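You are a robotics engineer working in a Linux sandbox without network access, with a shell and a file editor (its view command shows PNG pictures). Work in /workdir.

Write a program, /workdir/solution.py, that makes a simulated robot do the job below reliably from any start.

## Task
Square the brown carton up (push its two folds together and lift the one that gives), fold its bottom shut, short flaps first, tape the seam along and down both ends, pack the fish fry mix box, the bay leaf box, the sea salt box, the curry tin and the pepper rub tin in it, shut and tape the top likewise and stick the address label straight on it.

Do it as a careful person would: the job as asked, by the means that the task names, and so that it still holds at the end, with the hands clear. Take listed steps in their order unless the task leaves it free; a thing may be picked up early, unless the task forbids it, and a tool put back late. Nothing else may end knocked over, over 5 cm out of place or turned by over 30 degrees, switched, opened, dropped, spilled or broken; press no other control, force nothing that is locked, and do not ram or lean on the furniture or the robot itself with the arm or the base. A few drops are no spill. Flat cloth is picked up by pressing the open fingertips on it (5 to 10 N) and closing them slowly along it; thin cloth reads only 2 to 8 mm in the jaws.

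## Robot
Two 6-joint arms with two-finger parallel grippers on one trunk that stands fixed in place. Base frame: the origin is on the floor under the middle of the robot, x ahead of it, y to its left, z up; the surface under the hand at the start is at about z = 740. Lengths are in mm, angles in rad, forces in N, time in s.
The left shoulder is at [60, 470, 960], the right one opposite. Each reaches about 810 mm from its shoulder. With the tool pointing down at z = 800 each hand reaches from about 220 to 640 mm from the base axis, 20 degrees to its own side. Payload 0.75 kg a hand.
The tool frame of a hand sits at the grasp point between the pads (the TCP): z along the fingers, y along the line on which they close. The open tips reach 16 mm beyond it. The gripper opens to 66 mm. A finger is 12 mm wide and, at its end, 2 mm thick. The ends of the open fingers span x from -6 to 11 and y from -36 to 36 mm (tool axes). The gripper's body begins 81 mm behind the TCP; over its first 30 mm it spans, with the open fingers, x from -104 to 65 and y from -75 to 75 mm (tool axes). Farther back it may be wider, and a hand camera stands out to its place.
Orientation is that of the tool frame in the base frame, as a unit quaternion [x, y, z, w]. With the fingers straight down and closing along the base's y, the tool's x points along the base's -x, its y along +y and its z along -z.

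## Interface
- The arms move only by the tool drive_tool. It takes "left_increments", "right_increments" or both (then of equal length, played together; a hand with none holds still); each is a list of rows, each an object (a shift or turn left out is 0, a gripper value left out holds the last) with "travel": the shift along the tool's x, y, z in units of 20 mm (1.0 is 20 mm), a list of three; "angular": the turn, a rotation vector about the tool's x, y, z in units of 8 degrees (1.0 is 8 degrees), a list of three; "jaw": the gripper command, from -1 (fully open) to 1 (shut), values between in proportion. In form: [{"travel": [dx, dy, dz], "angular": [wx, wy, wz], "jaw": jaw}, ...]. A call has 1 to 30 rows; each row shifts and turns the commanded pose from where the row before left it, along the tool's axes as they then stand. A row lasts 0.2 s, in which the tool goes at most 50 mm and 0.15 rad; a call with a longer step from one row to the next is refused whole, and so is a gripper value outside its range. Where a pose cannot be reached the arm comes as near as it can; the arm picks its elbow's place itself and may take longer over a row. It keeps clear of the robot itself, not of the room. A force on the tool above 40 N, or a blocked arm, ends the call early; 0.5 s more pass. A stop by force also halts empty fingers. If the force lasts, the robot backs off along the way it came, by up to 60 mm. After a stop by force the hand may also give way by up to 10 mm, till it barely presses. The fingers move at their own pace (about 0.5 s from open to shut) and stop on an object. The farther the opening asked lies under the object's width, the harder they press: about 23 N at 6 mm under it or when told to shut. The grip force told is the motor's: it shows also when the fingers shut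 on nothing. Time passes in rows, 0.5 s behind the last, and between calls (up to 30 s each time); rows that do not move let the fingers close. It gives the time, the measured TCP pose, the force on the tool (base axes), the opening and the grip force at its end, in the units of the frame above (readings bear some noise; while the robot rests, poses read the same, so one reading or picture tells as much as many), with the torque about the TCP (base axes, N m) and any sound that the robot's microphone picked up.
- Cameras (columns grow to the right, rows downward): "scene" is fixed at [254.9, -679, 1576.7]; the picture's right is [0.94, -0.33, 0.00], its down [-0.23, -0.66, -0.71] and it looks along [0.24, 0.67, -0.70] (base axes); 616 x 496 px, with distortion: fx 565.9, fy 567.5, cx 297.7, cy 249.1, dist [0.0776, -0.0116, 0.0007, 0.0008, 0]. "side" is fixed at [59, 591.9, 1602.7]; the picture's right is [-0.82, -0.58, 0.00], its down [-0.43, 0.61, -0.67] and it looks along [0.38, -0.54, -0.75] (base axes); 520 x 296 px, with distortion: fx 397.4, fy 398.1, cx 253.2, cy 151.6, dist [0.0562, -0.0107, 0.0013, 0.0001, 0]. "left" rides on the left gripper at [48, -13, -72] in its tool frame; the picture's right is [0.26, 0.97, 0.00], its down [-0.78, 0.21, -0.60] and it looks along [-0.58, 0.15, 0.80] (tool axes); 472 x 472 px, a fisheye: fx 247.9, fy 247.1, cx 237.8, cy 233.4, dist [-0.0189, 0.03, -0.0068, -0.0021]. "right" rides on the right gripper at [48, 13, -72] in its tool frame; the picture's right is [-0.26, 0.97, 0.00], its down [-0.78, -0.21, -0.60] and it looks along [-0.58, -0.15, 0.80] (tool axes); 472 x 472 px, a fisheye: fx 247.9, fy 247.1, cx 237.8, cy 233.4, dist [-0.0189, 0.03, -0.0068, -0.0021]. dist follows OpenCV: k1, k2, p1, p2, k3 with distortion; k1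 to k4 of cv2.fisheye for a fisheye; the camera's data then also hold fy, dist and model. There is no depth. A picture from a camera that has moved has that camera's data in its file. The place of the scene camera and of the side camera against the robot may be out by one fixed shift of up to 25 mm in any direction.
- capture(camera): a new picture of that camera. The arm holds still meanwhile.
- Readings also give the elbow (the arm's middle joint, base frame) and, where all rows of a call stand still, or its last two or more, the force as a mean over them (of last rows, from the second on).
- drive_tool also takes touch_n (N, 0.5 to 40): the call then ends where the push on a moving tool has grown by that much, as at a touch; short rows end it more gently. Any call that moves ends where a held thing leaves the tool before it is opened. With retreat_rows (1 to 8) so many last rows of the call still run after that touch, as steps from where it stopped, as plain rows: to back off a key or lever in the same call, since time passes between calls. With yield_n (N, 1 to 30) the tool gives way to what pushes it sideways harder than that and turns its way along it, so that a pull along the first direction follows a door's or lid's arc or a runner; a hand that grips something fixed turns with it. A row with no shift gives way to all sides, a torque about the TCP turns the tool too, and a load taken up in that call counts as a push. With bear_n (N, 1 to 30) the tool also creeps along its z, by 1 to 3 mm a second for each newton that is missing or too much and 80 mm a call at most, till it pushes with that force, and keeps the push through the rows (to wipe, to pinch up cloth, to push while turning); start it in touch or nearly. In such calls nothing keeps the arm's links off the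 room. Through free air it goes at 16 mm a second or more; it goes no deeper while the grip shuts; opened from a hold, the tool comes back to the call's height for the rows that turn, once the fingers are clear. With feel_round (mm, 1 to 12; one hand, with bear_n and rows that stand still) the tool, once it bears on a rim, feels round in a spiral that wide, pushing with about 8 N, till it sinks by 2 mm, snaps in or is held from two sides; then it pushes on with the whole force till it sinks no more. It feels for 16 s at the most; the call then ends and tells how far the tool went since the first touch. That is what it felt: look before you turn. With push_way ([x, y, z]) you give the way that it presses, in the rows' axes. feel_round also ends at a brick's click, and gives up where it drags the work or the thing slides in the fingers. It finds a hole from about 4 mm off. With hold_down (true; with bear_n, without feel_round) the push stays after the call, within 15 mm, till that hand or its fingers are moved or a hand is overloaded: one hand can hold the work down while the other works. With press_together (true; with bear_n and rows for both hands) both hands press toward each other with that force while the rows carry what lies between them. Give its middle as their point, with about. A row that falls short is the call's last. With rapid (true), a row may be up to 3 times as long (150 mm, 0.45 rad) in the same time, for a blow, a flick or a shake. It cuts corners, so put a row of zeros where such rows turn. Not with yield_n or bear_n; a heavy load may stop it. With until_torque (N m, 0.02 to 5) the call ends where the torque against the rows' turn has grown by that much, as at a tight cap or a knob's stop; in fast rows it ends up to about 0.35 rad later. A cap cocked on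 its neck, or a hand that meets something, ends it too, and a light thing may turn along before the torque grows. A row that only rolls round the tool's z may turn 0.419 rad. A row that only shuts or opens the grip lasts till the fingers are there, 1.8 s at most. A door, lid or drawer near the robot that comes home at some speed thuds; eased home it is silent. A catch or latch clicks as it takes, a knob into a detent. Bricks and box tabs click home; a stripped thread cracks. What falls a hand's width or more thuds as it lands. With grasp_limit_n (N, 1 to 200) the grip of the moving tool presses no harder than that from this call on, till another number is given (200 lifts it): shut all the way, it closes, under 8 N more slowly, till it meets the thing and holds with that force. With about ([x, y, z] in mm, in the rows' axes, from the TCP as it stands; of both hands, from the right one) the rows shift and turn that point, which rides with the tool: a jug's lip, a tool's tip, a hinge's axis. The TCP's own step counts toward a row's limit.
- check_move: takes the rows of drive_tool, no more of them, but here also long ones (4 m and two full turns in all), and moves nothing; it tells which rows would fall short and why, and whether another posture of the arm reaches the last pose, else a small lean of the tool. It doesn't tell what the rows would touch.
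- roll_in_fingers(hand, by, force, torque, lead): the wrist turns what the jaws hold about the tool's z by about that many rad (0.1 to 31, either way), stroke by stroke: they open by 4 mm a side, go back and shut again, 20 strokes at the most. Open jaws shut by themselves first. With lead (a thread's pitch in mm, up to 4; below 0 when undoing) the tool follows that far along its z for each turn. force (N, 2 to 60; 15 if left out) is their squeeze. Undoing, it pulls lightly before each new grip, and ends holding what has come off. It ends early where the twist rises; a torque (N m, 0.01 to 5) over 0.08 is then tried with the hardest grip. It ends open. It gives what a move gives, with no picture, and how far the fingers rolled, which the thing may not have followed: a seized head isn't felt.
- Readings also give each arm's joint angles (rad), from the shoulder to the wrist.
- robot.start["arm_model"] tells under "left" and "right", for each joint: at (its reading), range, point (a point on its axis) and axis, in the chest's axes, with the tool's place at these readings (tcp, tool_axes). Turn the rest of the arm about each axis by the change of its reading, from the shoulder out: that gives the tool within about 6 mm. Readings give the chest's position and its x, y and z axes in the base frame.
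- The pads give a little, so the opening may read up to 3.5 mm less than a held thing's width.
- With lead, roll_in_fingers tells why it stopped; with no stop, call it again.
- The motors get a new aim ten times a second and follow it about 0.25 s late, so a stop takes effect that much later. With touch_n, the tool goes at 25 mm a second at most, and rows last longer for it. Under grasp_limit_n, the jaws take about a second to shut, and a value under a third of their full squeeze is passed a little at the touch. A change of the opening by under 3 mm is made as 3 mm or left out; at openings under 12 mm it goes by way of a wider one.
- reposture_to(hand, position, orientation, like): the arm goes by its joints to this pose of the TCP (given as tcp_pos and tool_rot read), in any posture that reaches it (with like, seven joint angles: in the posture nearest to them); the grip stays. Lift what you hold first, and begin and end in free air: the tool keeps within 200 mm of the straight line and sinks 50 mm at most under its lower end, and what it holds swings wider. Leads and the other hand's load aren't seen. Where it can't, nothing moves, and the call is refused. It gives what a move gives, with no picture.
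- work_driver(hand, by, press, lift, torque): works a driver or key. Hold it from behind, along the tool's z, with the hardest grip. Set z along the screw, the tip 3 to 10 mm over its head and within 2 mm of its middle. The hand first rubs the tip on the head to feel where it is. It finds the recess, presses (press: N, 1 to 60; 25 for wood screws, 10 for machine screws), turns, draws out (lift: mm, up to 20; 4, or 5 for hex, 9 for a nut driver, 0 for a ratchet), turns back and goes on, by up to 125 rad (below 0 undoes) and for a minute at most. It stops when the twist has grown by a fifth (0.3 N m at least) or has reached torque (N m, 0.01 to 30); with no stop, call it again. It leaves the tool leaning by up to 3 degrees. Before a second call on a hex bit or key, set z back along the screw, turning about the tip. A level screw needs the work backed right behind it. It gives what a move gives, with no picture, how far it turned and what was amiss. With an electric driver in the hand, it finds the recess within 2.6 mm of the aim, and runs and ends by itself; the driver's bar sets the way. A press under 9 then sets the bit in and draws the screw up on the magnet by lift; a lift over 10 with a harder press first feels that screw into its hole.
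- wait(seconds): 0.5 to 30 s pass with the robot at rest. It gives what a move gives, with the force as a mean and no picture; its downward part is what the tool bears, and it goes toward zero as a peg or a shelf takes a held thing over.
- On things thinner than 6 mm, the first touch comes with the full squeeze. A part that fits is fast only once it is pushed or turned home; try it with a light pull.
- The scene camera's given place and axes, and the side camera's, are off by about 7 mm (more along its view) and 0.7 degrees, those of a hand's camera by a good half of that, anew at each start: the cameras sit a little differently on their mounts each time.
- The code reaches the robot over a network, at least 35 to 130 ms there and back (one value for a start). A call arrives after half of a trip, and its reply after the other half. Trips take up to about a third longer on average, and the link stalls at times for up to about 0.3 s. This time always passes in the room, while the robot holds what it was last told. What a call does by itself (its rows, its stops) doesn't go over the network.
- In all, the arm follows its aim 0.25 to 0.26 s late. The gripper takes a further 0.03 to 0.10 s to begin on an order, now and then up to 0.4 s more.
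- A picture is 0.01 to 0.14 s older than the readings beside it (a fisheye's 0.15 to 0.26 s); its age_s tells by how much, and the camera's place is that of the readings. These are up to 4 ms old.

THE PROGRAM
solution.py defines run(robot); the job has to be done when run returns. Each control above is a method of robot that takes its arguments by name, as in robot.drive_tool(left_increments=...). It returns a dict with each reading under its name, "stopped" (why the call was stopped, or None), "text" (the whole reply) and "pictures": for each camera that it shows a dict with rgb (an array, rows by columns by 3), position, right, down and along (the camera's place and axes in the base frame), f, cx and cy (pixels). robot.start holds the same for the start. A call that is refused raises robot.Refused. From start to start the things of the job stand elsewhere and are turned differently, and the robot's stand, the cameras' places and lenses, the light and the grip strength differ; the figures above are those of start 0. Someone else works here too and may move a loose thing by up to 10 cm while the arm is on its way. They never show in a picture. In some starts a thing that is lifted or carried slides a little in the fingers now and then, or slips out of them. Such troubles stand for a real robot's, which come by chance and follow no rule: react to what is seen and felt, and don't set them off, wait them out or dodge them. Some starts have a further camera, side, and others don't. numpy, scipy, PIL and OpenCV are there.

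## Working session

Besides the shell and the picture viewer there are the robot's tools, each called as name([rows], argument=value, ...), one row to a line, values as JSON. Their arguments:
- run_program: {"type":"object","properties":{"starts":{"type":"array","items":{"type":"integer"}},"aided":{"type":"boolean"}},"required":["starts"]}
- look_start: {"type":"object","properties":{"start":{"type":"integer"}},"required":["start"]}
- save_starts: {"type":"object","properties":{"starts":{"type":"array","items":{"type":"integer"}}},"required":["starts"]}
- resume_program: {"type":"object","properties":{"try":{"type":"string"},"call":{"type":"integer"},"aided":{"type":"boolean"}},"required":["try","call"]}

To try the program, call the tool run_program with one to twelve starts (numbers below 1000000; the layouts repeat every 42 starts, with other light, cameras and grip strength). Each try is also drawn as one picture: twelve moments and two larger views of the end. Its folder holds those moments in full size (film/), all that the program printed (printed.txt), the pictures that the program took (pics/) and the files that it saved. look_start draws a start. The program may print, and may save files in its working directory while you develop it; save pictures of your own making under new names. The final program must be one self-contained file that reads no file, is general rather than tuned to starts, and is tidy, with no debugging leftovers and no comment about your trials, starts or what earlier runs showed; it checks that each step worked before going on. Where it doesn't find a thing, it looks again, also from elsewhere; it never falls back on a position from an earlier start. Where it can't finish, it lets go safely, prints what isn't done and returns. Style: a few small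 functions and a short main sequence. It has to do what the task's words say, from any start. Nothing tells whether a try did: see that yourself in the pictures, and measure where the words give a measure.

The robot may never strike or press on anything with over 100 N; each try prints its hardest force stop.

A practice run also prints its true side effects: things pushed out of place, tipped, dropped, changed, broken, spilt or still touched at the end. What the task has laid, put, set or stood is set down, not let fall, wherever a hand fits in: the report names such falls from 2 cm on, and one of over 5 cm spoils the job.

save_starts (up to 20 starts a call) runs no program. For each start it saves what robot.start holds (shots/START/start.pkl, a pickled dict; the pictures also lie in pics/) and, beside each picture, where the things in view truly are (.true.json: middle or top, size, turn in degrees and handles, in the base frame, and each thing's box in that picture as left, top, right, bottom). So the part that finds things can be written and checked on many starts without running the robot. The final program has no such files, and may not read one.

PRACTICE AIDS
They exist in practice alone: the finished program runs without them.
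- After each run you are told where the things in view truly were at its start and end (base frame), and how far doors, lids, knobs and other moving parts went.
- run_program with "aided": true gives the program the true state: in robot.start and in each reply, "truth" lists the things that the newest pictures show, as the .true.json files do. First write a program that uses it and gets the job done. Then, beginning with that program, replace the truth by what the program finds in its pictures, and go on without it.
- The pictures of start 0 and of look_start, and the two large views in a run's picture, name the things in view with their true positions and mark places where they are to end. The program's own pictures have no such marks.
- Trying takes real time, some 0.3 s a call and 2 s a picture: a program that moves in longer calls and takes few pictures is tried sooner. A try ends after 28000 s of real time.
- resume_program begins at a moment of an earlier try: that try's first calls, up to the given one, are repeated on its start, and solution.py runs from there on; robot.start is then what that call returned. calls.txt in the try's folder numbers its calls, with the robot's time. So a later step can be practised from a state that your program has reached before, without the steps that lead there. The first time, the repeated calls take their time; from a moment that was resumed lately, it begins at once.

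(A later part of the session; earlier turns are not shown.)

```bash
cd /workdir && wc -l src/*.py && cat src/50_gun.py
```

```text
   96 src/00_geometry.py
  246 src/10_arm.py
   72 src/20_vision.py
  117 src/25_match.py
  127 src/30_calibrate.py
  139 src/35_find.py
   92 src/40_square.py
   80 src/45_flaps.py
   69 src/48_carry.py
  173 src/50_gun.py
  159 src/60_pack.py
   80 src/70_label.py
   97 src/90_main.py
  153 src/dev.py
 1700 total


# ---------------------------------------------------------------- the tape gun
# Gun frame: x to the nose, z up along the roller while the gun lies on its side, origin on the table.

ROLLER, ROLLER_RADIUS = np.array([139.5, -47.5, 29.0]), 12.0
GUN_WEIGHT, GUN_CENTRE = 3.7, np.array([38.0, 14.0, 29.0])
TOP_GRIP = tool(np.array([-52, -14, 29.0]), -Z, Y)
WORK_GRIP = tool(np.array([-52, -14, 22.0]), (np.sin(42 * DEG), 0, -np.cos(42 * DEG)), -Y)
ROOF, END = 52.5 + ROLLER_RADIUS, 124 + ROLLER_RADIUS


def gun_rolled(lying, t):
    """The gun part t of the way from lying to standing on its roller, whose lower rim stays in place."""
    rim = ROLLER * (1, 1, 0) - ROLLER_RADIUS * Y
    return (lying @ pose(rim) @ turn(Z, -35 * DEG * t) @ turn(X, 90 * DEG * t)
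            @ turn(Z, -35 * DEG * t, ROLLER_RADIUS * Y) @ pose(-rim))


def gun_upright(box, centre, pitch):
    """The gun with its roller's middle at `centre` of the box frame, trailing along the seam, handle up by `pitch`."""
    return box @ pose(centre, np.column_stack([-X, Z, Y])) @ turn(Z, -pitch * DEG) @ pose(-ROLLER)


def parking_place(arm, flat, gun):
    """Where the gun is clear of the carton and lies right for the wrist."""
    x, y = np.clip(gun[0, 3], 425, 470), min(-465, apply(flat, (205, 0, 0))[1] - 150)
    return placed(x, y, np.arctan2(y - arm.shoulder[1], x - 150) - 36 * DEG)


def held_gun(rig, hold):
    return held(rig, rig.right, GUN, hold, (7, 1.5, 7, 2, 4, 2))


def grasp_gun(rig, guess, grip):
    """Take the lying gun by its handle. Returns where it lies."""
    arm = rig.right
    gun = close_in(rig, arm, GUN, guess, shift(40 * (grip is TOP_GRIP), 0, 200) @ grip, shift(z=60) @ grip, 56)
    rig.move({arm: gun @ grip}, 60)
    rig.settle({arm: gun @ grip})
    rig.grip({arm: 0})
    if not 17 < arm.opening < 28:
        raise Failed("the tape gun is not in the hand")
    return gun


def place_gun(rig, job, spot):
    """Find the gun, and slide it over the table to a spot unless it is about there."""
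    arm = rig.right
    for _ in range(3):
        job.gun = find(rig, GUN, job.gun, [arm])
        if near(job.gun, spot, 25, 10):
            return
        gun = grasp_gun(rig, job.gun, TOP_GRIP)
        job.gun_places.append(gun)
        rig.move({arm: [shift(z=3) @ between(gun, spot, t) @ TOP_GRIP for t in np.linspace(0.2, 1, 5)]}, 80)
        job.gun = spot
        rig.grip({arm: 56})
        rig.lift(200, arm)
    raise Failed("the tape gun does not get to its place")


def take_gun(rig, guess):
    """Roll the gun upright on the table, where its weight cannot twist it in the fingers, and lift it."""
    arm, gun = rig.right, grasp_gun(rig, guess, WORK_GRIP)
    hold = inv(gun) @ arm.pose
    rig.move({arm: [gun_rolled(gun, t) @ hold for t in np.linspace(0.1, 1, 10)]}, 120)
    rig.lift(120, arm)
    return held_gun(rig, hold)


def lay_gun(rig, hold, place):
    arm = rig.right
    rig.swing({arm: shift(z=150) @ gun_rolled(place, 1) @ hold})
    hold = held_gun(rig, hold)
    rig.move({arm: shift(z=25) @ gun_rolled(place, 1) @ hold})
    rig.move({arm: [shift(z=3) @ gun_rolled(place, t) @ hold for t in np.linspace(1, 0, 11)]}, 100)
    rig.grip({arm: 56})
    rig.lift(200, arm)


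class Taping:
    """Steers the held gun's roller in the box frame. Each stretch of tape that sticks is heard to rip off the roll."""

    def __init__(self, rig, box, hold):
        self.rig, self.arm, self.box, self.hold = rig, rig.right, box, hold
        self.bias = np.zeros(3)
        rig.sounds.clear()

    @property
    def roller(self):
        return apply(inv(self.box) @ self.arm.pose @ inv(self.hold), ROLLER)

    def goal(self, x, z, pitch, push=np.zeros(3)):
        gun = gun_upright(self.box, self.bias + (x, 0, z), pitch)
        T = self.arm.pressing(gun @ self.hold, GUN_WEIGHT * Z, apply(gun, GUN_CENTRE))
        return self.arm.pressing(T, self.box[:3, :3] @ push, apply(gun, ROLLER))

    def go(self, *places, speed=50):
        self.rig.move({self.arm: [self.goal(*place) for place in places]}, speed)

    def hover(self, x, z, pitch):
        """Bring the roller down to a place in free air, and learn how far the arm falls short there."""
        self.go((x, z + 24, pitch), (x, z, pitch), speed=80)
        self.hold = held_gun(self.rig, self.hold)
        self.bias = np.clip(self.bias + (x, 0, z) - self.roller, -30, 30)

    def press(self, x, z, pitch, way, forces):
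        """Push the roller on with growing force till one more stretch has been heard to stick."""
        for force in forces:
            self.go((x, z, pitch, force * way), speed=50)
            if "rip" in self.rig.sounds:
                self.rig.sounds.remove("rip")
                return True
        return False

    def stick(self, x, z, pitch, way):
        """Stick the stretch at a place, coming from free air."""
        for lower in (0, 8, -6):
            self.hover(x - 12 * way[0], z - lower - 12 * way[2], pitch)
            if self.press(x, z - lower * abs(way[0]), pitch, way, (3, 5, 7, 9, 11)):
                return
        raise Failed("the tape does not stick")

    def along_wall(self, end, pitch):
        """Stick both stretches of an end wall, in the order in which the tape runs."""
        for z in (44, 16)[::end]:
            self.stick(end * END, z, pitch, -end * X)
            self.go((end * (END + 12), z, pitch))

    def along_roof(self, first, last):
        """Stick the seam's stretches from `first` up to `last`. Returns how many of them were not heard."""
        silent = 0
        for x in 20 * np.arange(first, last) - 110:
            if x == -110:
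                self.stick(x, ROOF, 90, -Z)
            else:
                silent += not self.press(x, ROOF, 90, -Z, (6, 8.5, 11))
            self.bias[:2] += 0.5 * ((x, 0) - self.roller[:2])
        self.rig.sounds.clear()
        self.go((x, ROOF + 15, 90))
        return silent

    def cut(self):
        """Tilt the blade against the tape and draw the gun away till the tape parts."""
        for place in ((175, 15, 45), (190, 45, 70), (195, 85, 80), (195, 125, 80), (195, 165, 80)):
            self.go(place, speed=80)
            if "snap" in self.rig.sounds:
                return
        raise Failed("the tape is not cut")

    def leave(self):
        """Take the gun up and away from the box."""
        self.go((self.roller[0] * 0.8, 190, 85), (-100, 190, 90), speed=150)


def tape_seam(rig, box, taping):
    """Run the tape up one end wall, along the seam and down the other, while the left hand holds the box."""
    left = rig.left
    rig.swing({rig.right: taping.goal(-175, 90, 110)})
    taping.along_wall(-1, 110)
    taping.go((-146, 78, 100), speed=80)
    silent = taping.along_roof(0, 5)
    rig.lift(60, left, speed=60)
    rig.swing({left: shift(z=60) @ beside_seam(box, left, 0)}, {left: 0})
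    rig.move({left: [shift(z=20) @ beside_seam(box, left, 0), beside_seam(box, left, 9)]}, 80)
    silent += taping.along_roof(5, 12)
    taping.go((135, 82, 60), (150, 65, 35), speed=80)
    taping.along_wall(1, 35)
    taping.cut()
    print("   silent", silent)
    if silent > 3:
        raise Failed("the tape is not stuck all along the seam")
```

```bash
cd /workdir && cat src/10_arm.py src/00_geometry.py
```

```text
# ---------------------------------------------------------------- arms

LOW = np.array([-3.054, -1.815, 0.035, -3.054, -1.833, -3.054])
HIGH = np.array([3.054, 1.222, 3.107, 3.054, 2.199, 3.054])
UPPER_ARM, ELBOW_SET, FOREARM, HAND = np.hypot(60, 300), np.arctan2(60, 300), 300.0, 199.7
REST = np.array([0.6, 0.4, 1.6, 0.0, 1.2, 0.0])
STIFFNESS = np.array([72, 130, 200, 41, 60, 20]) * 1000.0
# Spread of the calibration terms: joint zeros, joint scales, droop, base shift and tilt, camera shift and tilt.
SPREAD = np.r_[np.array([0.6, 0.6, 0.6, 2, 2, 2]) * DEG, [0.5 * DEG] * 6, [0.2 * DEG] * 4,
               [3.0] * 3, [0.3 * DEG] * 3, 2.5, 2.5, 6.0, [0.4 * DEG] * 3]


class Arm:
    """One arm: kinematics, its calibration and the pose that it was last told."""

    def __init__(self, name, side, reply):
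        self.name, self.side = name, side
        self.shoulder = np.array([60.0, 470.0 * side, 960.0])
        self.terms = np.zeros(len(SPREAD))
        self.update(reply)
        self.aim, self.shut = self.read, False

    def update(self, reply):
        def value(key):
            return np.array(reply[f"{self.name}_{key}"], float)
        self.read = pose(value("tcp_pos"), Rotation.from_quat(value("tool_rot")).as_matrix())
        self.q = np.delete(value("joint angles"), 2)
        self.force, self.opening = value("contact_force"), float(value("opening"))

    def chain(self, q):
        """Tool pose, and a point and the axis of each joint."""
        R, points, axes = np.eye(3), [self.shoulder], []
        links = ((0, 0, 0), (60, 0, 300), (0, 0, FOREARM), (0, 0, 0), (0, 0, 0), (0, 0, HAND))
        roll = -self.side * Z
        for angle, axis, link in zip(q, (roll, Y, Y, roll, Y, roll), links):
            axes.append(R @ axis)
            R = R @ rot(axis * angle)
            points.append(points[-1] + R @ link)
        return pose(points[-1], R), np.array(points[:-1]), np.array(axes)

    def solve(self, T):
        """Joint angles for a tool pose, or None beyond the arm's reach."""
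        w = T[:3, 3] - HAND * T[:3, 2] - self.shoulder
        c = (w @ w - UPPER_ARM ** 2 - FOREARM ** 2) / (2 * UPPER_ARM * FOREARM)
        if abs(c) > 1:
            return None
        yaw, bend = np.arctan2(w[1], w[0]), np.arccos(c)
        lean = np.arctan2(np.hypot(w[0], w[1]), w[2]) - np.arctan2(FOREARM * np.sin(bend), UPPER_ARM + FOREARM * c)
        M = (rot(Z * yaw) @ rot(Y * (lean + bend))).T @ T[:3, :3]
        return np.array([-self.side * yaw, lean - ELBOW_SET, bend + ELBOW_SET,
                         -self.side * np.arctan2(M[1, 2], M[0, 2]), np.arccos(np.clip(M[2, 2], -1, 1)),
                         -self.side * np.arctan2(M[2, 1], -M[2, 0])])

    def joints(self, T):
        q = self.solve(T)
        if q is None:
            raise Failed(f"the {self.name} arm cannot reach {np.round(T[:3, 3])}")
        return q

    def slack(self, T):
        """How far (rad) a pose stays from joint limits, full stretch and a straight wrist."""
        q = self.solve(T)
        if q is None:
            return -1.0
        return min((q - LOW).min(), (HIGH - q).min(), q[2] - 0.4, q[4] - 0.2)

    def midway(self, first, last, t):
        """Tool pose part t of the way between two sets of joint angles, drawn onto the straight line."""
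        q = first + t * (last - first)
        target = between(self.chain(first)[0], self.chain(last)[0], t)[:3, 3]
        for _ in range(3):
            T, points, axes = self.chain(q)
            J = np.cross(axes[:3], T[:3, 3] - points[:3])
            q[:3] += np.linalg.solve(J @ J.T + 60 ** 2 * np.eye(3), J @ (target - T[:3, 3]))
            q[2] = max(q[2], min(first[2], last[2], 0.6))
        return self.chain(q)[0]

    def basis(self, q):
        """Effect of each calibration term on the tool (shift at the TCP, turn), without the camera's terms."""
        T, points, axes = self.chain(q)
        J = np.vstack([np.cross(axes, T[:3, 3] - points).T, axes.T])
        masses = ((0.8, 0.3 * points[1] + 0.7 * points[2], 2), (0.75, (points[2] + points[3]) / 2, 4),
                  (0.85, apply(T, (-8, 0, -115)), 6))
        load = np.array([sum(np.cross(p - points[j], -0.00981 * m * Z) @ axes[j] for m, p, n in masses if j < n)
                         for j in range(6)])
        base = np.block([[np.eye(3), -skew(T[:3, 3] - self.shoulder)], [np.zeros((3, 3)), np.eye(3)]])
        return np.hstack([J, J * (q - REST), (J * load)[:, 1:5], base])

    def corrected(self, read, q):
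        """True tool pose for a pose that the motors read."""
        error = self.basis(q) @ self.terms[:-6]
        return pose(read[:3, 3] + error[:3], rot(error[3:]) @ read[:3, :3])

    def as_read(self, T):
        """Pose that the motors read when the tool truly is at T."""
        read = T
        for _ in range(2):
            error = self.basis(self.joints(read)) @ self.terms[:-6]
            read = pose(T[:3, 3] - error[:3], rot(-error[3:]) @ T[:3, :3])
        return read

    def pressing(self, T, force, at=None):
        """Goal at which the soft joints make the tool, held back at T, push with `force` (at a point, or its TCP)."""
        q = self.solve(T)
        if q is None:
            return T
        _, points, axes = self.chain(q)
        bend = np.cross(axes, (T[:3, 3] if at is None else at) - points) @ force / STIFFNESS
        return pose(T[:3, 3] + bend @ np.cross(axes, T[:3, 3] - points), rot(bend @ axes) @ T[:3, :3])

    @property
    def pose(self):
        return self.corrected(self.read, self.q)

    @property
    def holding(self):
        return self.shut and self.opening > 10

    @property
    def goal(self):
        """True pose that belongs to the commanded one."""
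        return self.corrected(self.aim, self.q)


def path(goals):
    """From a list of goals for each arm to a list for each arm."""
    return {arm: [goal[arm] for goal in goals] for arm in goals[0]}


def jaw_for(opening):
    return float(np.clip(1 - opening / 33.0, -1, 1))


class Rig:
    """The robot: moves in true poses of the base frame, and takes pictures."""

    def __init__(self, robot):
        self.robot, self.reply, self.sounds = robot, robot.start, []
        self.left, self.right = Arm("left", 1, robot.start), Arm("right", -1, robot.start)
        self.arms = (self.left, self.right)

    def note(self, reply):
        self.reply = reply
        self.sounds += re.findall("[a-z]+", str(reply.get("heard") or ""))
        for arm in self.arms:
            arm.update(reply)
        return reply["stopped"]

    def send(self, aims, openings, options):
        rows = {}
        for arm, way in aims.items():
            steps = [inv(A) @ B for A, B in zip([arm.aim] + way, way)]
            rows[arm.name + "_increments"] = part = [
                {"travel": list(step[:3, 3] / 20), "angular": list(rotvec(step) / (8 * DEG))} for step in steps]
            if arm in openings:
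                part[0]["jaw"] = jaw_for(openings[arm])
        try:
            reply = self.robot.drive_tool(**rows, **options)
        except self.robot.Refused as refusal:
            raise Failed(str(refusal))
        for arm, way in aims.items():
            arm.aim, arm.shut = way[-1], openings[arm] == 0 if arm in openings else arm.shut
        return self.note(reply)

    def play(self, aims, openings=None, **options):
        """Send one commanded pose per row for each arm in `aims`. Returns whether a touch ended it.
        It goes on where card has only slipped out from between open fingers."""
        while all(aims.values()):
            stopped, done = self.send({arm: way[:30] for arm, way in aims.items()}, openings or {}, options), 30
            told = {arm: arm.aim for arm in self.arms}
            if stopped or "out of reach" in self.reply["text"]:
                for arm in self.arms if stopped else aims:
                    arm.aim = arm.read
                if stopped and "as was asked" in stopped:
                    return True
                if not stopped or "left the tool" not in stopped or getattr(self, re.search("left|right", stopped)[0]).shut:
                    raise Failed(stopped or "a pose is out of reach")
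                done = int(re.search(r"\d+", stopped)[0])
                told.update({arm: way[done - 1] for arm, way in aims.items()})
                self.play({arm: [between(arm.aim, T, t) for t in (0.5, 1)] for arm, T in told.items()})
            aims = {arm: way[done:] for arm, way in aims.items()}
        return False

    def move(self, ways, speed=150, openings=None, **options):
        """Go straight through the waypoints of each arm (equally many), at `speed` mm/s at most."""
        ways = {arm: [arm.aim] + [arm.as_read(T) for T in (way if isinstance(way, list) else [way])]
                for arm, way in ways.items()}
        aims = {arm: [] for arm in ways}
        for k in range(1, len(next(iter(ways.values())))):
            gaps = np.max([gap(way[k - 1], way[k]) for way in ways.values()], axis=0)
            count = int(np.ceil(max(gaps[0] / (0.2 * speed), gaps[1] / min(0.14, speed / 900), 1e-3)))
            for arm, way in ways.items():
                aims[arm] += [between(way[k - 1], way[k], (i + 1) / count) for i in range(count)]
        return self.play(aims, openings, **options)

    def swing(self, goals, openings=None):
        """Go straight to a pose of each arm while its wrist's joints turn evenly."""
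        ends = {arm: (arm.joints(arm.aim), arm.joints(arm.as_read(T))) for arm, T in goals.items()}
        count = 2
        while count < 200:
            aims = {arm: [arm.midway(a, b, t) for t in np.linspace(0, 1, count + 1)] for arm, (a, b) in ends.items()}
            worst = np.max([gap(A, B) for way in aims.values() for A, B in zip(way, way[1:])], axis=0)
            need = max(worst[0] / 42, worst[1] / 0.14)
            if need <= 1:
                return self.play({arm: way[1:] for arm, way in aims.items()}, openings)
            count = int(count * need) + 1
        raise Failed("an arm finds no smooth way")

    def settle(self, goals, within=1.2):
        """Take out what friction and droop leave between the tools and their goals."""
        for _ in range(4):
            aims = {}
            for arm, T in goals.items():
                off, angle = gap(arm.pose, T)
                if off > 26:
                    raise Failed(f"the {arm.name} hand is held back")
                if off > within or angle > 0.8 * DEG:
                    step = inv(arm.pose) @ T
                    aims[arm] = [arm.aim @ between(np.eye(4), step, min(0.9, 0.12 / angle))]
            if not aims:
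                return
            self.play(aims)

    def lift(self, height, *arms, **options):
        self.move({arm: shift(z=height) @ arm.goal for arm in arms}, **options)

    def grip(self, openings, **options):
        return self.play({arm: [arm.aim] * 3 for arm in openings}, openings, **options)

    def rest(self):
        self.note(self.robot.wait(seconds=0.5))

    def look(self, arm):
        return View(self.robot.capture(camera=arm.name)["pictures"][arm.name], arm)

    def back_off(self):
        """Set down what a hand holds, and take the hands back and up."""
        for arm in self.arms:
            with suppress(Failed):
                if arm.holding:
                    self.lift(TABLE + 20 - arm.goal[2, 3], arm, speed=25, touch_n=8)
            with suppress(Failed):
                self.grip({arm: 66} if arm.holding else {arm: arm.opening + 1})
                way = [shift(z=z) @ arm.goal @ shift(z=-40) for z in np.linspace(0, max(1040 - arm.goal[2, 3], 0), 6)]
                self.move({arm: list(takewhile(lambda T: arm.slack(T) > 0, way))}, 100)
"""Set up, pack, tape and label a carton with two arms."""
import re
from collections import namedtuple
from contextlib import suppress
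from copy import copy
from itertools import product, takewhile
from types import SimpleNamespace

import cv2
import numpy as np
from scipy.optimize import least_squares
from scipy.spatial.transform import Rotation

X, Y, Z = np.eye(3)
DEG = np.pi / 180
TABLE = 740.0


class Failed(Exception):
    """A step did not work."""


# ---------------------------------------------------------------- geometry

def unit(v):
    return np.asarray(v, float) / np.linalg.norm(v)


def rot(vector):
    return cv2.Rodrigues(np.array(vector, float))[0]


def rotvec(R):
    return Rotation.from_matrix(R[:3, :3]).as_rotvec()


def pose(p=(0, 0, 0), R=np.eye(3)):
    T = np.eye(4)
    T[:3, :3], T[:3, 3] = R, p
    return T


def shift(x=0.0, y=0.0, z=0.0):
    return pose((x, y, z))


def turn(axis, angle, about=(0, 0, 0)):
    R = rot(np.asarray(axis, float) * angle)
    return pose(about - R @ about, R)


def inv(T):
    return pose(-T[:3, :3].T @ T[:3, 3], T[:3, :3].T)


def apply(T, points):
    return np.asarray(points, float) @ T[:3, :3].T + T[:3, 3]


def placed(x, y, yaw, z=TABLE):
    return pose((x, y, z), rot(Z * yaw))


def yaw_of(T):
    return np.arctan2(T[1, 0], T[0, 0])


def wrap(angle, period=2 * np.pi):
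    return (angle + period / 2) % period - period / 2


def tool(p, along, closing, point=(0, 0, 0)):
    """Tool pose with the fingers `along`, closing along `closing` and the tool's `point` at p."""
    z = unit(along)
    y = unit(closing - z * (z @ closing))
    R = np.column_stack([np.cross(y, z), y, z])
    return pose(p - R @ point, R)


def between(A, B, t):
    R = A[:3, :3] @ rot(rotvec(inv(A) @ B) * t)
    return pose(A[:3, 3] + t * (B - A)[:3, 3], R)


def gap(A, B):
    """Distance and angle between two poses."""
    return np.linalg.norm((A - B)[:3, 3]), np.linalg.norm(rotvec(inv(A) @ B))


def near(A, B, distance, degrees):
    return bool(np.all(np.less(gap(A, B), (distance, degrees * DEG))))


def skew(v):
    return np.array([[0, -v[2], v[1]], [v[2], 0, -v[0]], [-v[1], v[0], 0]])
```

```bash
cd /workdir && cat src/90_main.py src/40_square.py src/48_carry.py
```

```text
# ---------------------------------------------------------------- the job
# Each step begins by looking, so that it can be begun again after a trouble.

def look_round(rig, job):
    job.flat = calibrate(rig, find_flat(rig, placed(400, -100, -90 * DEG)))
    front = apply(job.flat, (-85, 0, 0))[:2]
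    job.spot = np.array([np.clip(front[0] + 70, 365, 415), -100])
    job.label = placed(*front + (260, -395), -88 * DEG)
    job.gun = find(rig, GUN, placed(*front + (18, -400), 0), [rig.right])
    job.parking = parking_place(rig.right, job.flat, job.gun)


def taping_spot(job):
    return placed(min(job.spot[0], 392), -138 if job.box[2, 3] > TOP_UP else -115, 143 * DEG, job.box[2, 3])


def square_up(rig, job):
    job.flat = find_flat(rig, job.flat)
    place_gun(rig, job, parking_place(rig.right, job.flat, job.gun))
    line = find_flat(rig, job.flat) @ shift(y=GRIP_LINE)
    crack_open(rig, line)
    stand_up(rig, line, placed(*job.spot, -90 * DEG))
    job.folding_spot = placed(*job.spot, 95 * DEG, BOTTOM_UP)
    job.box = find_box(rig, job.folding_spot, OPEN)


def crease(rig, job):
    prefold(rig, place_box(rig, job, job.folding_spot, OPEN))


def fold(rig, job):
    fold_flaps(rig, place_box(rig, job, job.folding_spot, CREASED))
    job.box = check_flaps(rig, job.box, FOLDED, 15, rig.arms)


def tape(rig, job):
    place_gun(rig, job, job.parking)
    shut_long_flaps(rig, place_box(rig, job, taping_spot(job), FOLDED))
    job.box = check_flaps(rig, job.box, SHUT, 48, [rig.right])
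    taping = Taping(rig, job.box, take_gun(rig, job.gun))
    try:
        tape_seam(rig, job.box, taping)
    finally:
        taping.leave()
        rig.lift(120, rig.left)
        lay_gun(rig, taping.hold, job.parking)
    job.box = check_flaps(rig, job.box, SHUT, 48, rig.arms)


def turn_over(rig, job):
    job.box = roll_over(rig, place_box(rig, job, taping_spot(job), SHUT), job.spot + (0, 20))
    job.folding_spot = PACKING_SPOT


def put_gun_back(rig, job):
    for home in job.gun_places[:1]:
        overlap = home[1, 3] + 240 - job.box[1, 3]
        if overlap > 0:
            place_box(rig, job, shift(y=overlap + 30) @ job.box, SHUT)
        place_gun(rig, job, home)


STEPS = (("looking round", look_round),
         ("squaring the carton up", square_up),
         ("folding the short bottom flaps", crease),
         ("folding the long bottom flaps", fold),
         ("taping the bottom", tape),
         ("turning the carton over", turn_over),
         *((f"packing item {k + 1}", pack_next) for k in range(len(ITEMS))),
         ("folding the short top flaps", crease),
         ("folding the long top flaps", fold),
         ("taping the top", tape),
         ("sticking the label on", stick_label),
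         ("putting the tape gun back", put_gun_back),
         ("checking the label", check_label))


def attempt(rig, job, name, step):
    for _ in range(5):
        try:
            step(rig, job)
            return True
        except Failed as trouble:
            print(f"Trouble in {name}: {trouble}")
            rig.back_off()
    return False


def run(robot):
    rig, job = Rig(robot), SimpleNamespace(gun_places=[], unpacked=list(ITEMS), places={})
    for k, (name, step) in enumerate(STEPS):
        if not attempt(rig, job, name, step):
            print("Not done:", ", ".join(name for name, _ in STEPS[k:]))
            return
    print("The carton is packed, taped and labelled.")


# ---------------------------------------------------------------- squaring the carton up
# Flat frame: origin on the table midway between the folds, x toward the right fold, y toward the top flaps.

LONG, SHORT, GRIP_LINE = 240.0, 170.0, -8.0


def fold_tip(arm, jaws=66):
    """Edge of the outer fingertip, which pushes on a fold."""
    return np.array([4.0, jaws / 2 * arm.side, 16.0])


def at_folds(rig, frame, span, heights, leans, tilts, force=0.0, jaws=66):
    """Goals for the outer fingertips on a frame's x axis, with the hands leaning outward and tilted toward its y."""
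    goals = {}
    for arm, z, lean, tilt in zip(rig.arms, *np.broadcast_arrays(heights, leans, tilts, (0, 0))[:3]):
        s, c = arm.side * np.sin(lean * DEG), np.cos(lean * DEG)
        T = tool(np.array([-arm.side * span / 2, 0, z]), (s, 0, -c), -np.array([c, 0, s]), fold_tip(arm, jaws))
        T = frame @ T @ turn(Y, tilt * DEG, fold_tip(arm, jaws) - 7 * np.sign(tilt) * X)
        goals[arm] = arm.pressing(T, force * arm.side * frame[:3, 0])
    return goals


def span_at(opening):
    """Distance between the fingertips in the two folds when the walls stand open by an angle."""
    return 2 + np.hypot(LONG + SHORT * np.cos(opening * DEG), SHORT * np.sin(opening * DEG))


def fold_span(rig):
    left, right = (apply(arm.pose, fold_tip(arm)) for arm in rig.arms)
    return np.linalg.norm(left - right)


def tilts_for(frame):
    """The more the carton lies askew, the more the hands tilt to keep their wrists bent."""
    return np.multiply((0.6, -0.3), yaw_of(frame) / DEG + 90)


def feel_table(rig, line):
    """Set the fingertips on the table beside the folds. Returns the heights that they read there."""
    def beside(z):
        return at_folds(rig, line @ shift(2), 428, z, 18, tilts_for(line))

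    rig.swing(beside(120), {arm: 66 for arm in rig.arms})
    rig.move(beside(35))
    rig.settle(beside(35), 3)
    check_still(rig, FLAT, line @ shift(y=-GRIP_LINE), rig.arms)
    rig.move({arm: arm.pressing(T, -11 * Z, apply(T, fold_tip(arm))) for arm, T in beside(0).items()}, 25)
    heights = [apply(arm.pose - T, fold_tip(arm))[2] for arm, T in beside(0.7).items()]
    print("   table", np.round(heights, 1), [arm.force[2] for arm in rig.arms])
    return np.clip(heights, -6, 6)


def crack_open(rig, line):
    """Push the two folds together, with the fingertips at the height of their creases, and lift them a little."""
    def squeezing(span, force):
        return at_folds(rig, line, span, creases, 18, tilts_for(line), force)

    creases = feel_table(rig, line) + (3.5, 9.0)
    rig.move(squeezing(418, 0), 40)
    rig.settle(squeezing(418, 0), 0.7)
    force = min(16, *(58 / gap(squeezing(408, 1)[arm], T)[0] for arm, T in squeezing(408, 0).items()))
    rig.move(squeezing(408, force), 40)
    for heights, leans, most in (((5, 33), (21, 18), 16), ((16, 56), (31, 23), 10)):
        rig.move(at_folds(rig, line, 408, heights, leans, tilts_for(line), min(force, most)), 50)
    if not 370 < fold_span(rig) < 409:
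        rig.move(path([at_folds(rig, line, span, z, 18, tilts_for(line)) for span, z in ((400, 16), (425, 20), (425, 120))]), 80)
        raise Failed("the carton has not opened")


def stand_up(rig, line, spot):
    """Roll the opening carton upright between its folds, bottom up, and bend it so far past square that it stays square."""
    def rising(t, roll, z, opening, lean, force):
        frame = between(line, spot @ shift(y=-25), t)
        tilts = tilts_for(frame) - np.interp(roll, [60, 90], [0, 8])
        return at_folds(rig, frame @ shift(z=z) @ turn(X, -roll * DEG), span_at(opening), 0, lean, tilts, force)

    def upright(t, opening, force):
        frame = spot @ shift(0, 25 * t - 25, 182) @ turn(Z, 40 * t * DEG) @ turn(X, -90 * DEG)
        goals = at_folds(rig, frame, span_at(opening), 0, (90 - 22 * t, 90 + 22 * t), -12 - 14 * t, force, 14)
        return {**goals, rig.right: shift(z=-26 * t) @ goals[rig.right]}

    slide = [at_folds(rig, T, 407, (22, 58), (31, 23), tilts_for(T), 9) for T in (between(line, spot, t) for t in (0.3, 0.6))]
    steps = ((0.8, 0, 85, 28, 50, 7), (1, 0, 125, 34, 75, 6), (1, 0, 150, 40, 90, 5.5), (1, 22, 175, 44, 90, 5),
             (1, 45, 190, 48, 90, 5), (1, 68, 190, 53, 90, 4.5), (1, 90, 185, 58, 90, 4))
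    rig.move(path(slide), 70)
    rig.move(path([rising(*step) for step in steps]), 110)
    rig.move(path([upright(t, 60 + 12 * t, 4) for t in np.linspace(0, 1, 6)]), 100, {arm: 14 for arm in rig.arms})
    rig.move(path([upright(1, opening, 2.5) for opening in np.linspace(78, 132, 7)]), 90)
    rig.move(path([upright(1, opening, 0) for opening in (120, 105, 90, 75, 60)]), 80)
    rig.move({arm: shift(z=1020 - arm.goal[2, 3]) @ arm.goal @ shift(z=-30) for arm in rig.arms})


# ---------------------------------------------------------------- moving the box

CORNER, PIVOT = np.array([124.0, -89.0, 0.0]), -22.0


def on_end_walls(rig, box, room=0.0, force=0.0):
    """Goals for shut fingertips on the two end walls."""
    goals = {}
    for arm in rig.arms:
        normal = arm.side * box[:3, 0]
        along = -heading((94 if arm is rig.left else -74) * DEG) - 0.62 * Z
        T = tool(apply(box, (arm.side * 125, 0, 22)), along, np.cross(Z, along), (-3, 0, 16))
        goals[arm] = arm.pressing(T @ shift(z=-room), -force * normal)
    return goals


def carry_box(rig, box, to, flaps):
    """Clamp the box between its end walls, gently while no flaps brace it, and set it down at another place."""
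    force = 4.5 if box[2, 3] > TOP_UP and flaps in (OPEN, CREASED) else 7
    way = [on_end_walls(rig, shift(z=50) @ box, 80), on_end_walls(rig, box, 50), on_end_walls(rig, box, 22)]
    reach_box(rig, box, flaps, way, {arm: 0 for arm in rig.arms})
    rig.move(on_end_walls(rig, box, 0, force), 40)
    lifted = [shift(z=15) @ between(box, to, t) for t in np.linspace(0, 1, 7)]
    rig.move(path([on_end_walls(rig, T, 0, force) for T in lifted + [to]]), 80)
    rig.move(path([on_end_walls(rig, to, 12), on_end_walls(rig, to, 50), on_end_walls(rig, shift(z=50) @ to, 80)]), 100)


def place_box(rig, job, spot, flaps):
    """Find the box, and carry it to a spot unless it is about there."""
    for _ in range(3):
        job.box = find_box(rig, job.box, flaps)
        if near(job.box, spot, 24, 9):
            return job.box
        carry_box(rig, job.box, spot, flaps)
        job.box = spot
    raise Failed("the box does not get to its place")


def on_corners(rig, box, room=0.0, force=0.0):
    """Goals for open hands astride two opposite edges of the box, leaning toward where the arms come from."""
    goals = {}
    for arm in rig.arms:
        out = arm.side * unit(X - Y)
        want = box[:3, :3].T @ unit(heading((80 if arm is rig.left else -92) * DEG) + 0.6 * Z)
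        swerve = np.clip(np.arctan2(np.cross(out, want)[2], out @ want), -0.4, 0.4)
        rise, level = np.clip(np.arcsin(want[2]), -0.55, 0.55), rot(Z * swerve) @ out
        middle = arm.side * CORNER + PIVOT * Z - 33 * rot(-Z * swerve) @ out + room * level
        T = tool(middle, -level * np.cos(rise) - Z * np.sin(rise), np.cross(Z, level), (4, 0, 16))
        goals[arm] = arm.pressing(box @ T, -force * box[:3, :3] @ unit(arm.side * CORNER))
    return goals


def roll_over(rig, box, spot):
    """Turn the box over about the diagonal between two opposite edges. Returns where it should then stand."""
    yaw = 72 * DEG - yaw_of(box) - 2 * np.arctan2(CORNER[1], CORNER[0])
    way = []
    for t in np.linspace(0, 1, 25):
        height = np.interp(t, [0, 0.2, 0.75, 1], [BOTTOM_UP + PIVOT, 950, 950, TOP_UP - PIVOT])
        R = rot(Z * yaw * t ** 2) @ box[:3, :3] @ rot(unit(CORNER) * -np.pi * np.clip((t - 0.05) / 0.85, 0, 1))
        way.append(pose(np.r_[box[:2, 3] + t * (spot - box[:2, 3]), height], R) @ shift(z=-PIVOT))
    start = [on_corners(rig, shift(z=130) @ box, 70), on_corners(rig, box, 60), on_corners(rig, box, 25)]
    reach_box(rig, box, SHUT, start, {arm: 66 for arm in rig.arms})
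    rig.move(on_corners(rig, box, 0, 8), 40)
    rig.move(path([on_corners(rig, T, 0, 8) for T in way]), 100)
    rig.move(path([on_corners(rig, way[-1], 12), on_corners(rig, way[-1], 60),
                   on_corners(rig, shift(z=130) @ way[-1], 70)]), 100)
    return placed(*spot, 72 * DEG, TOP_UP)
```

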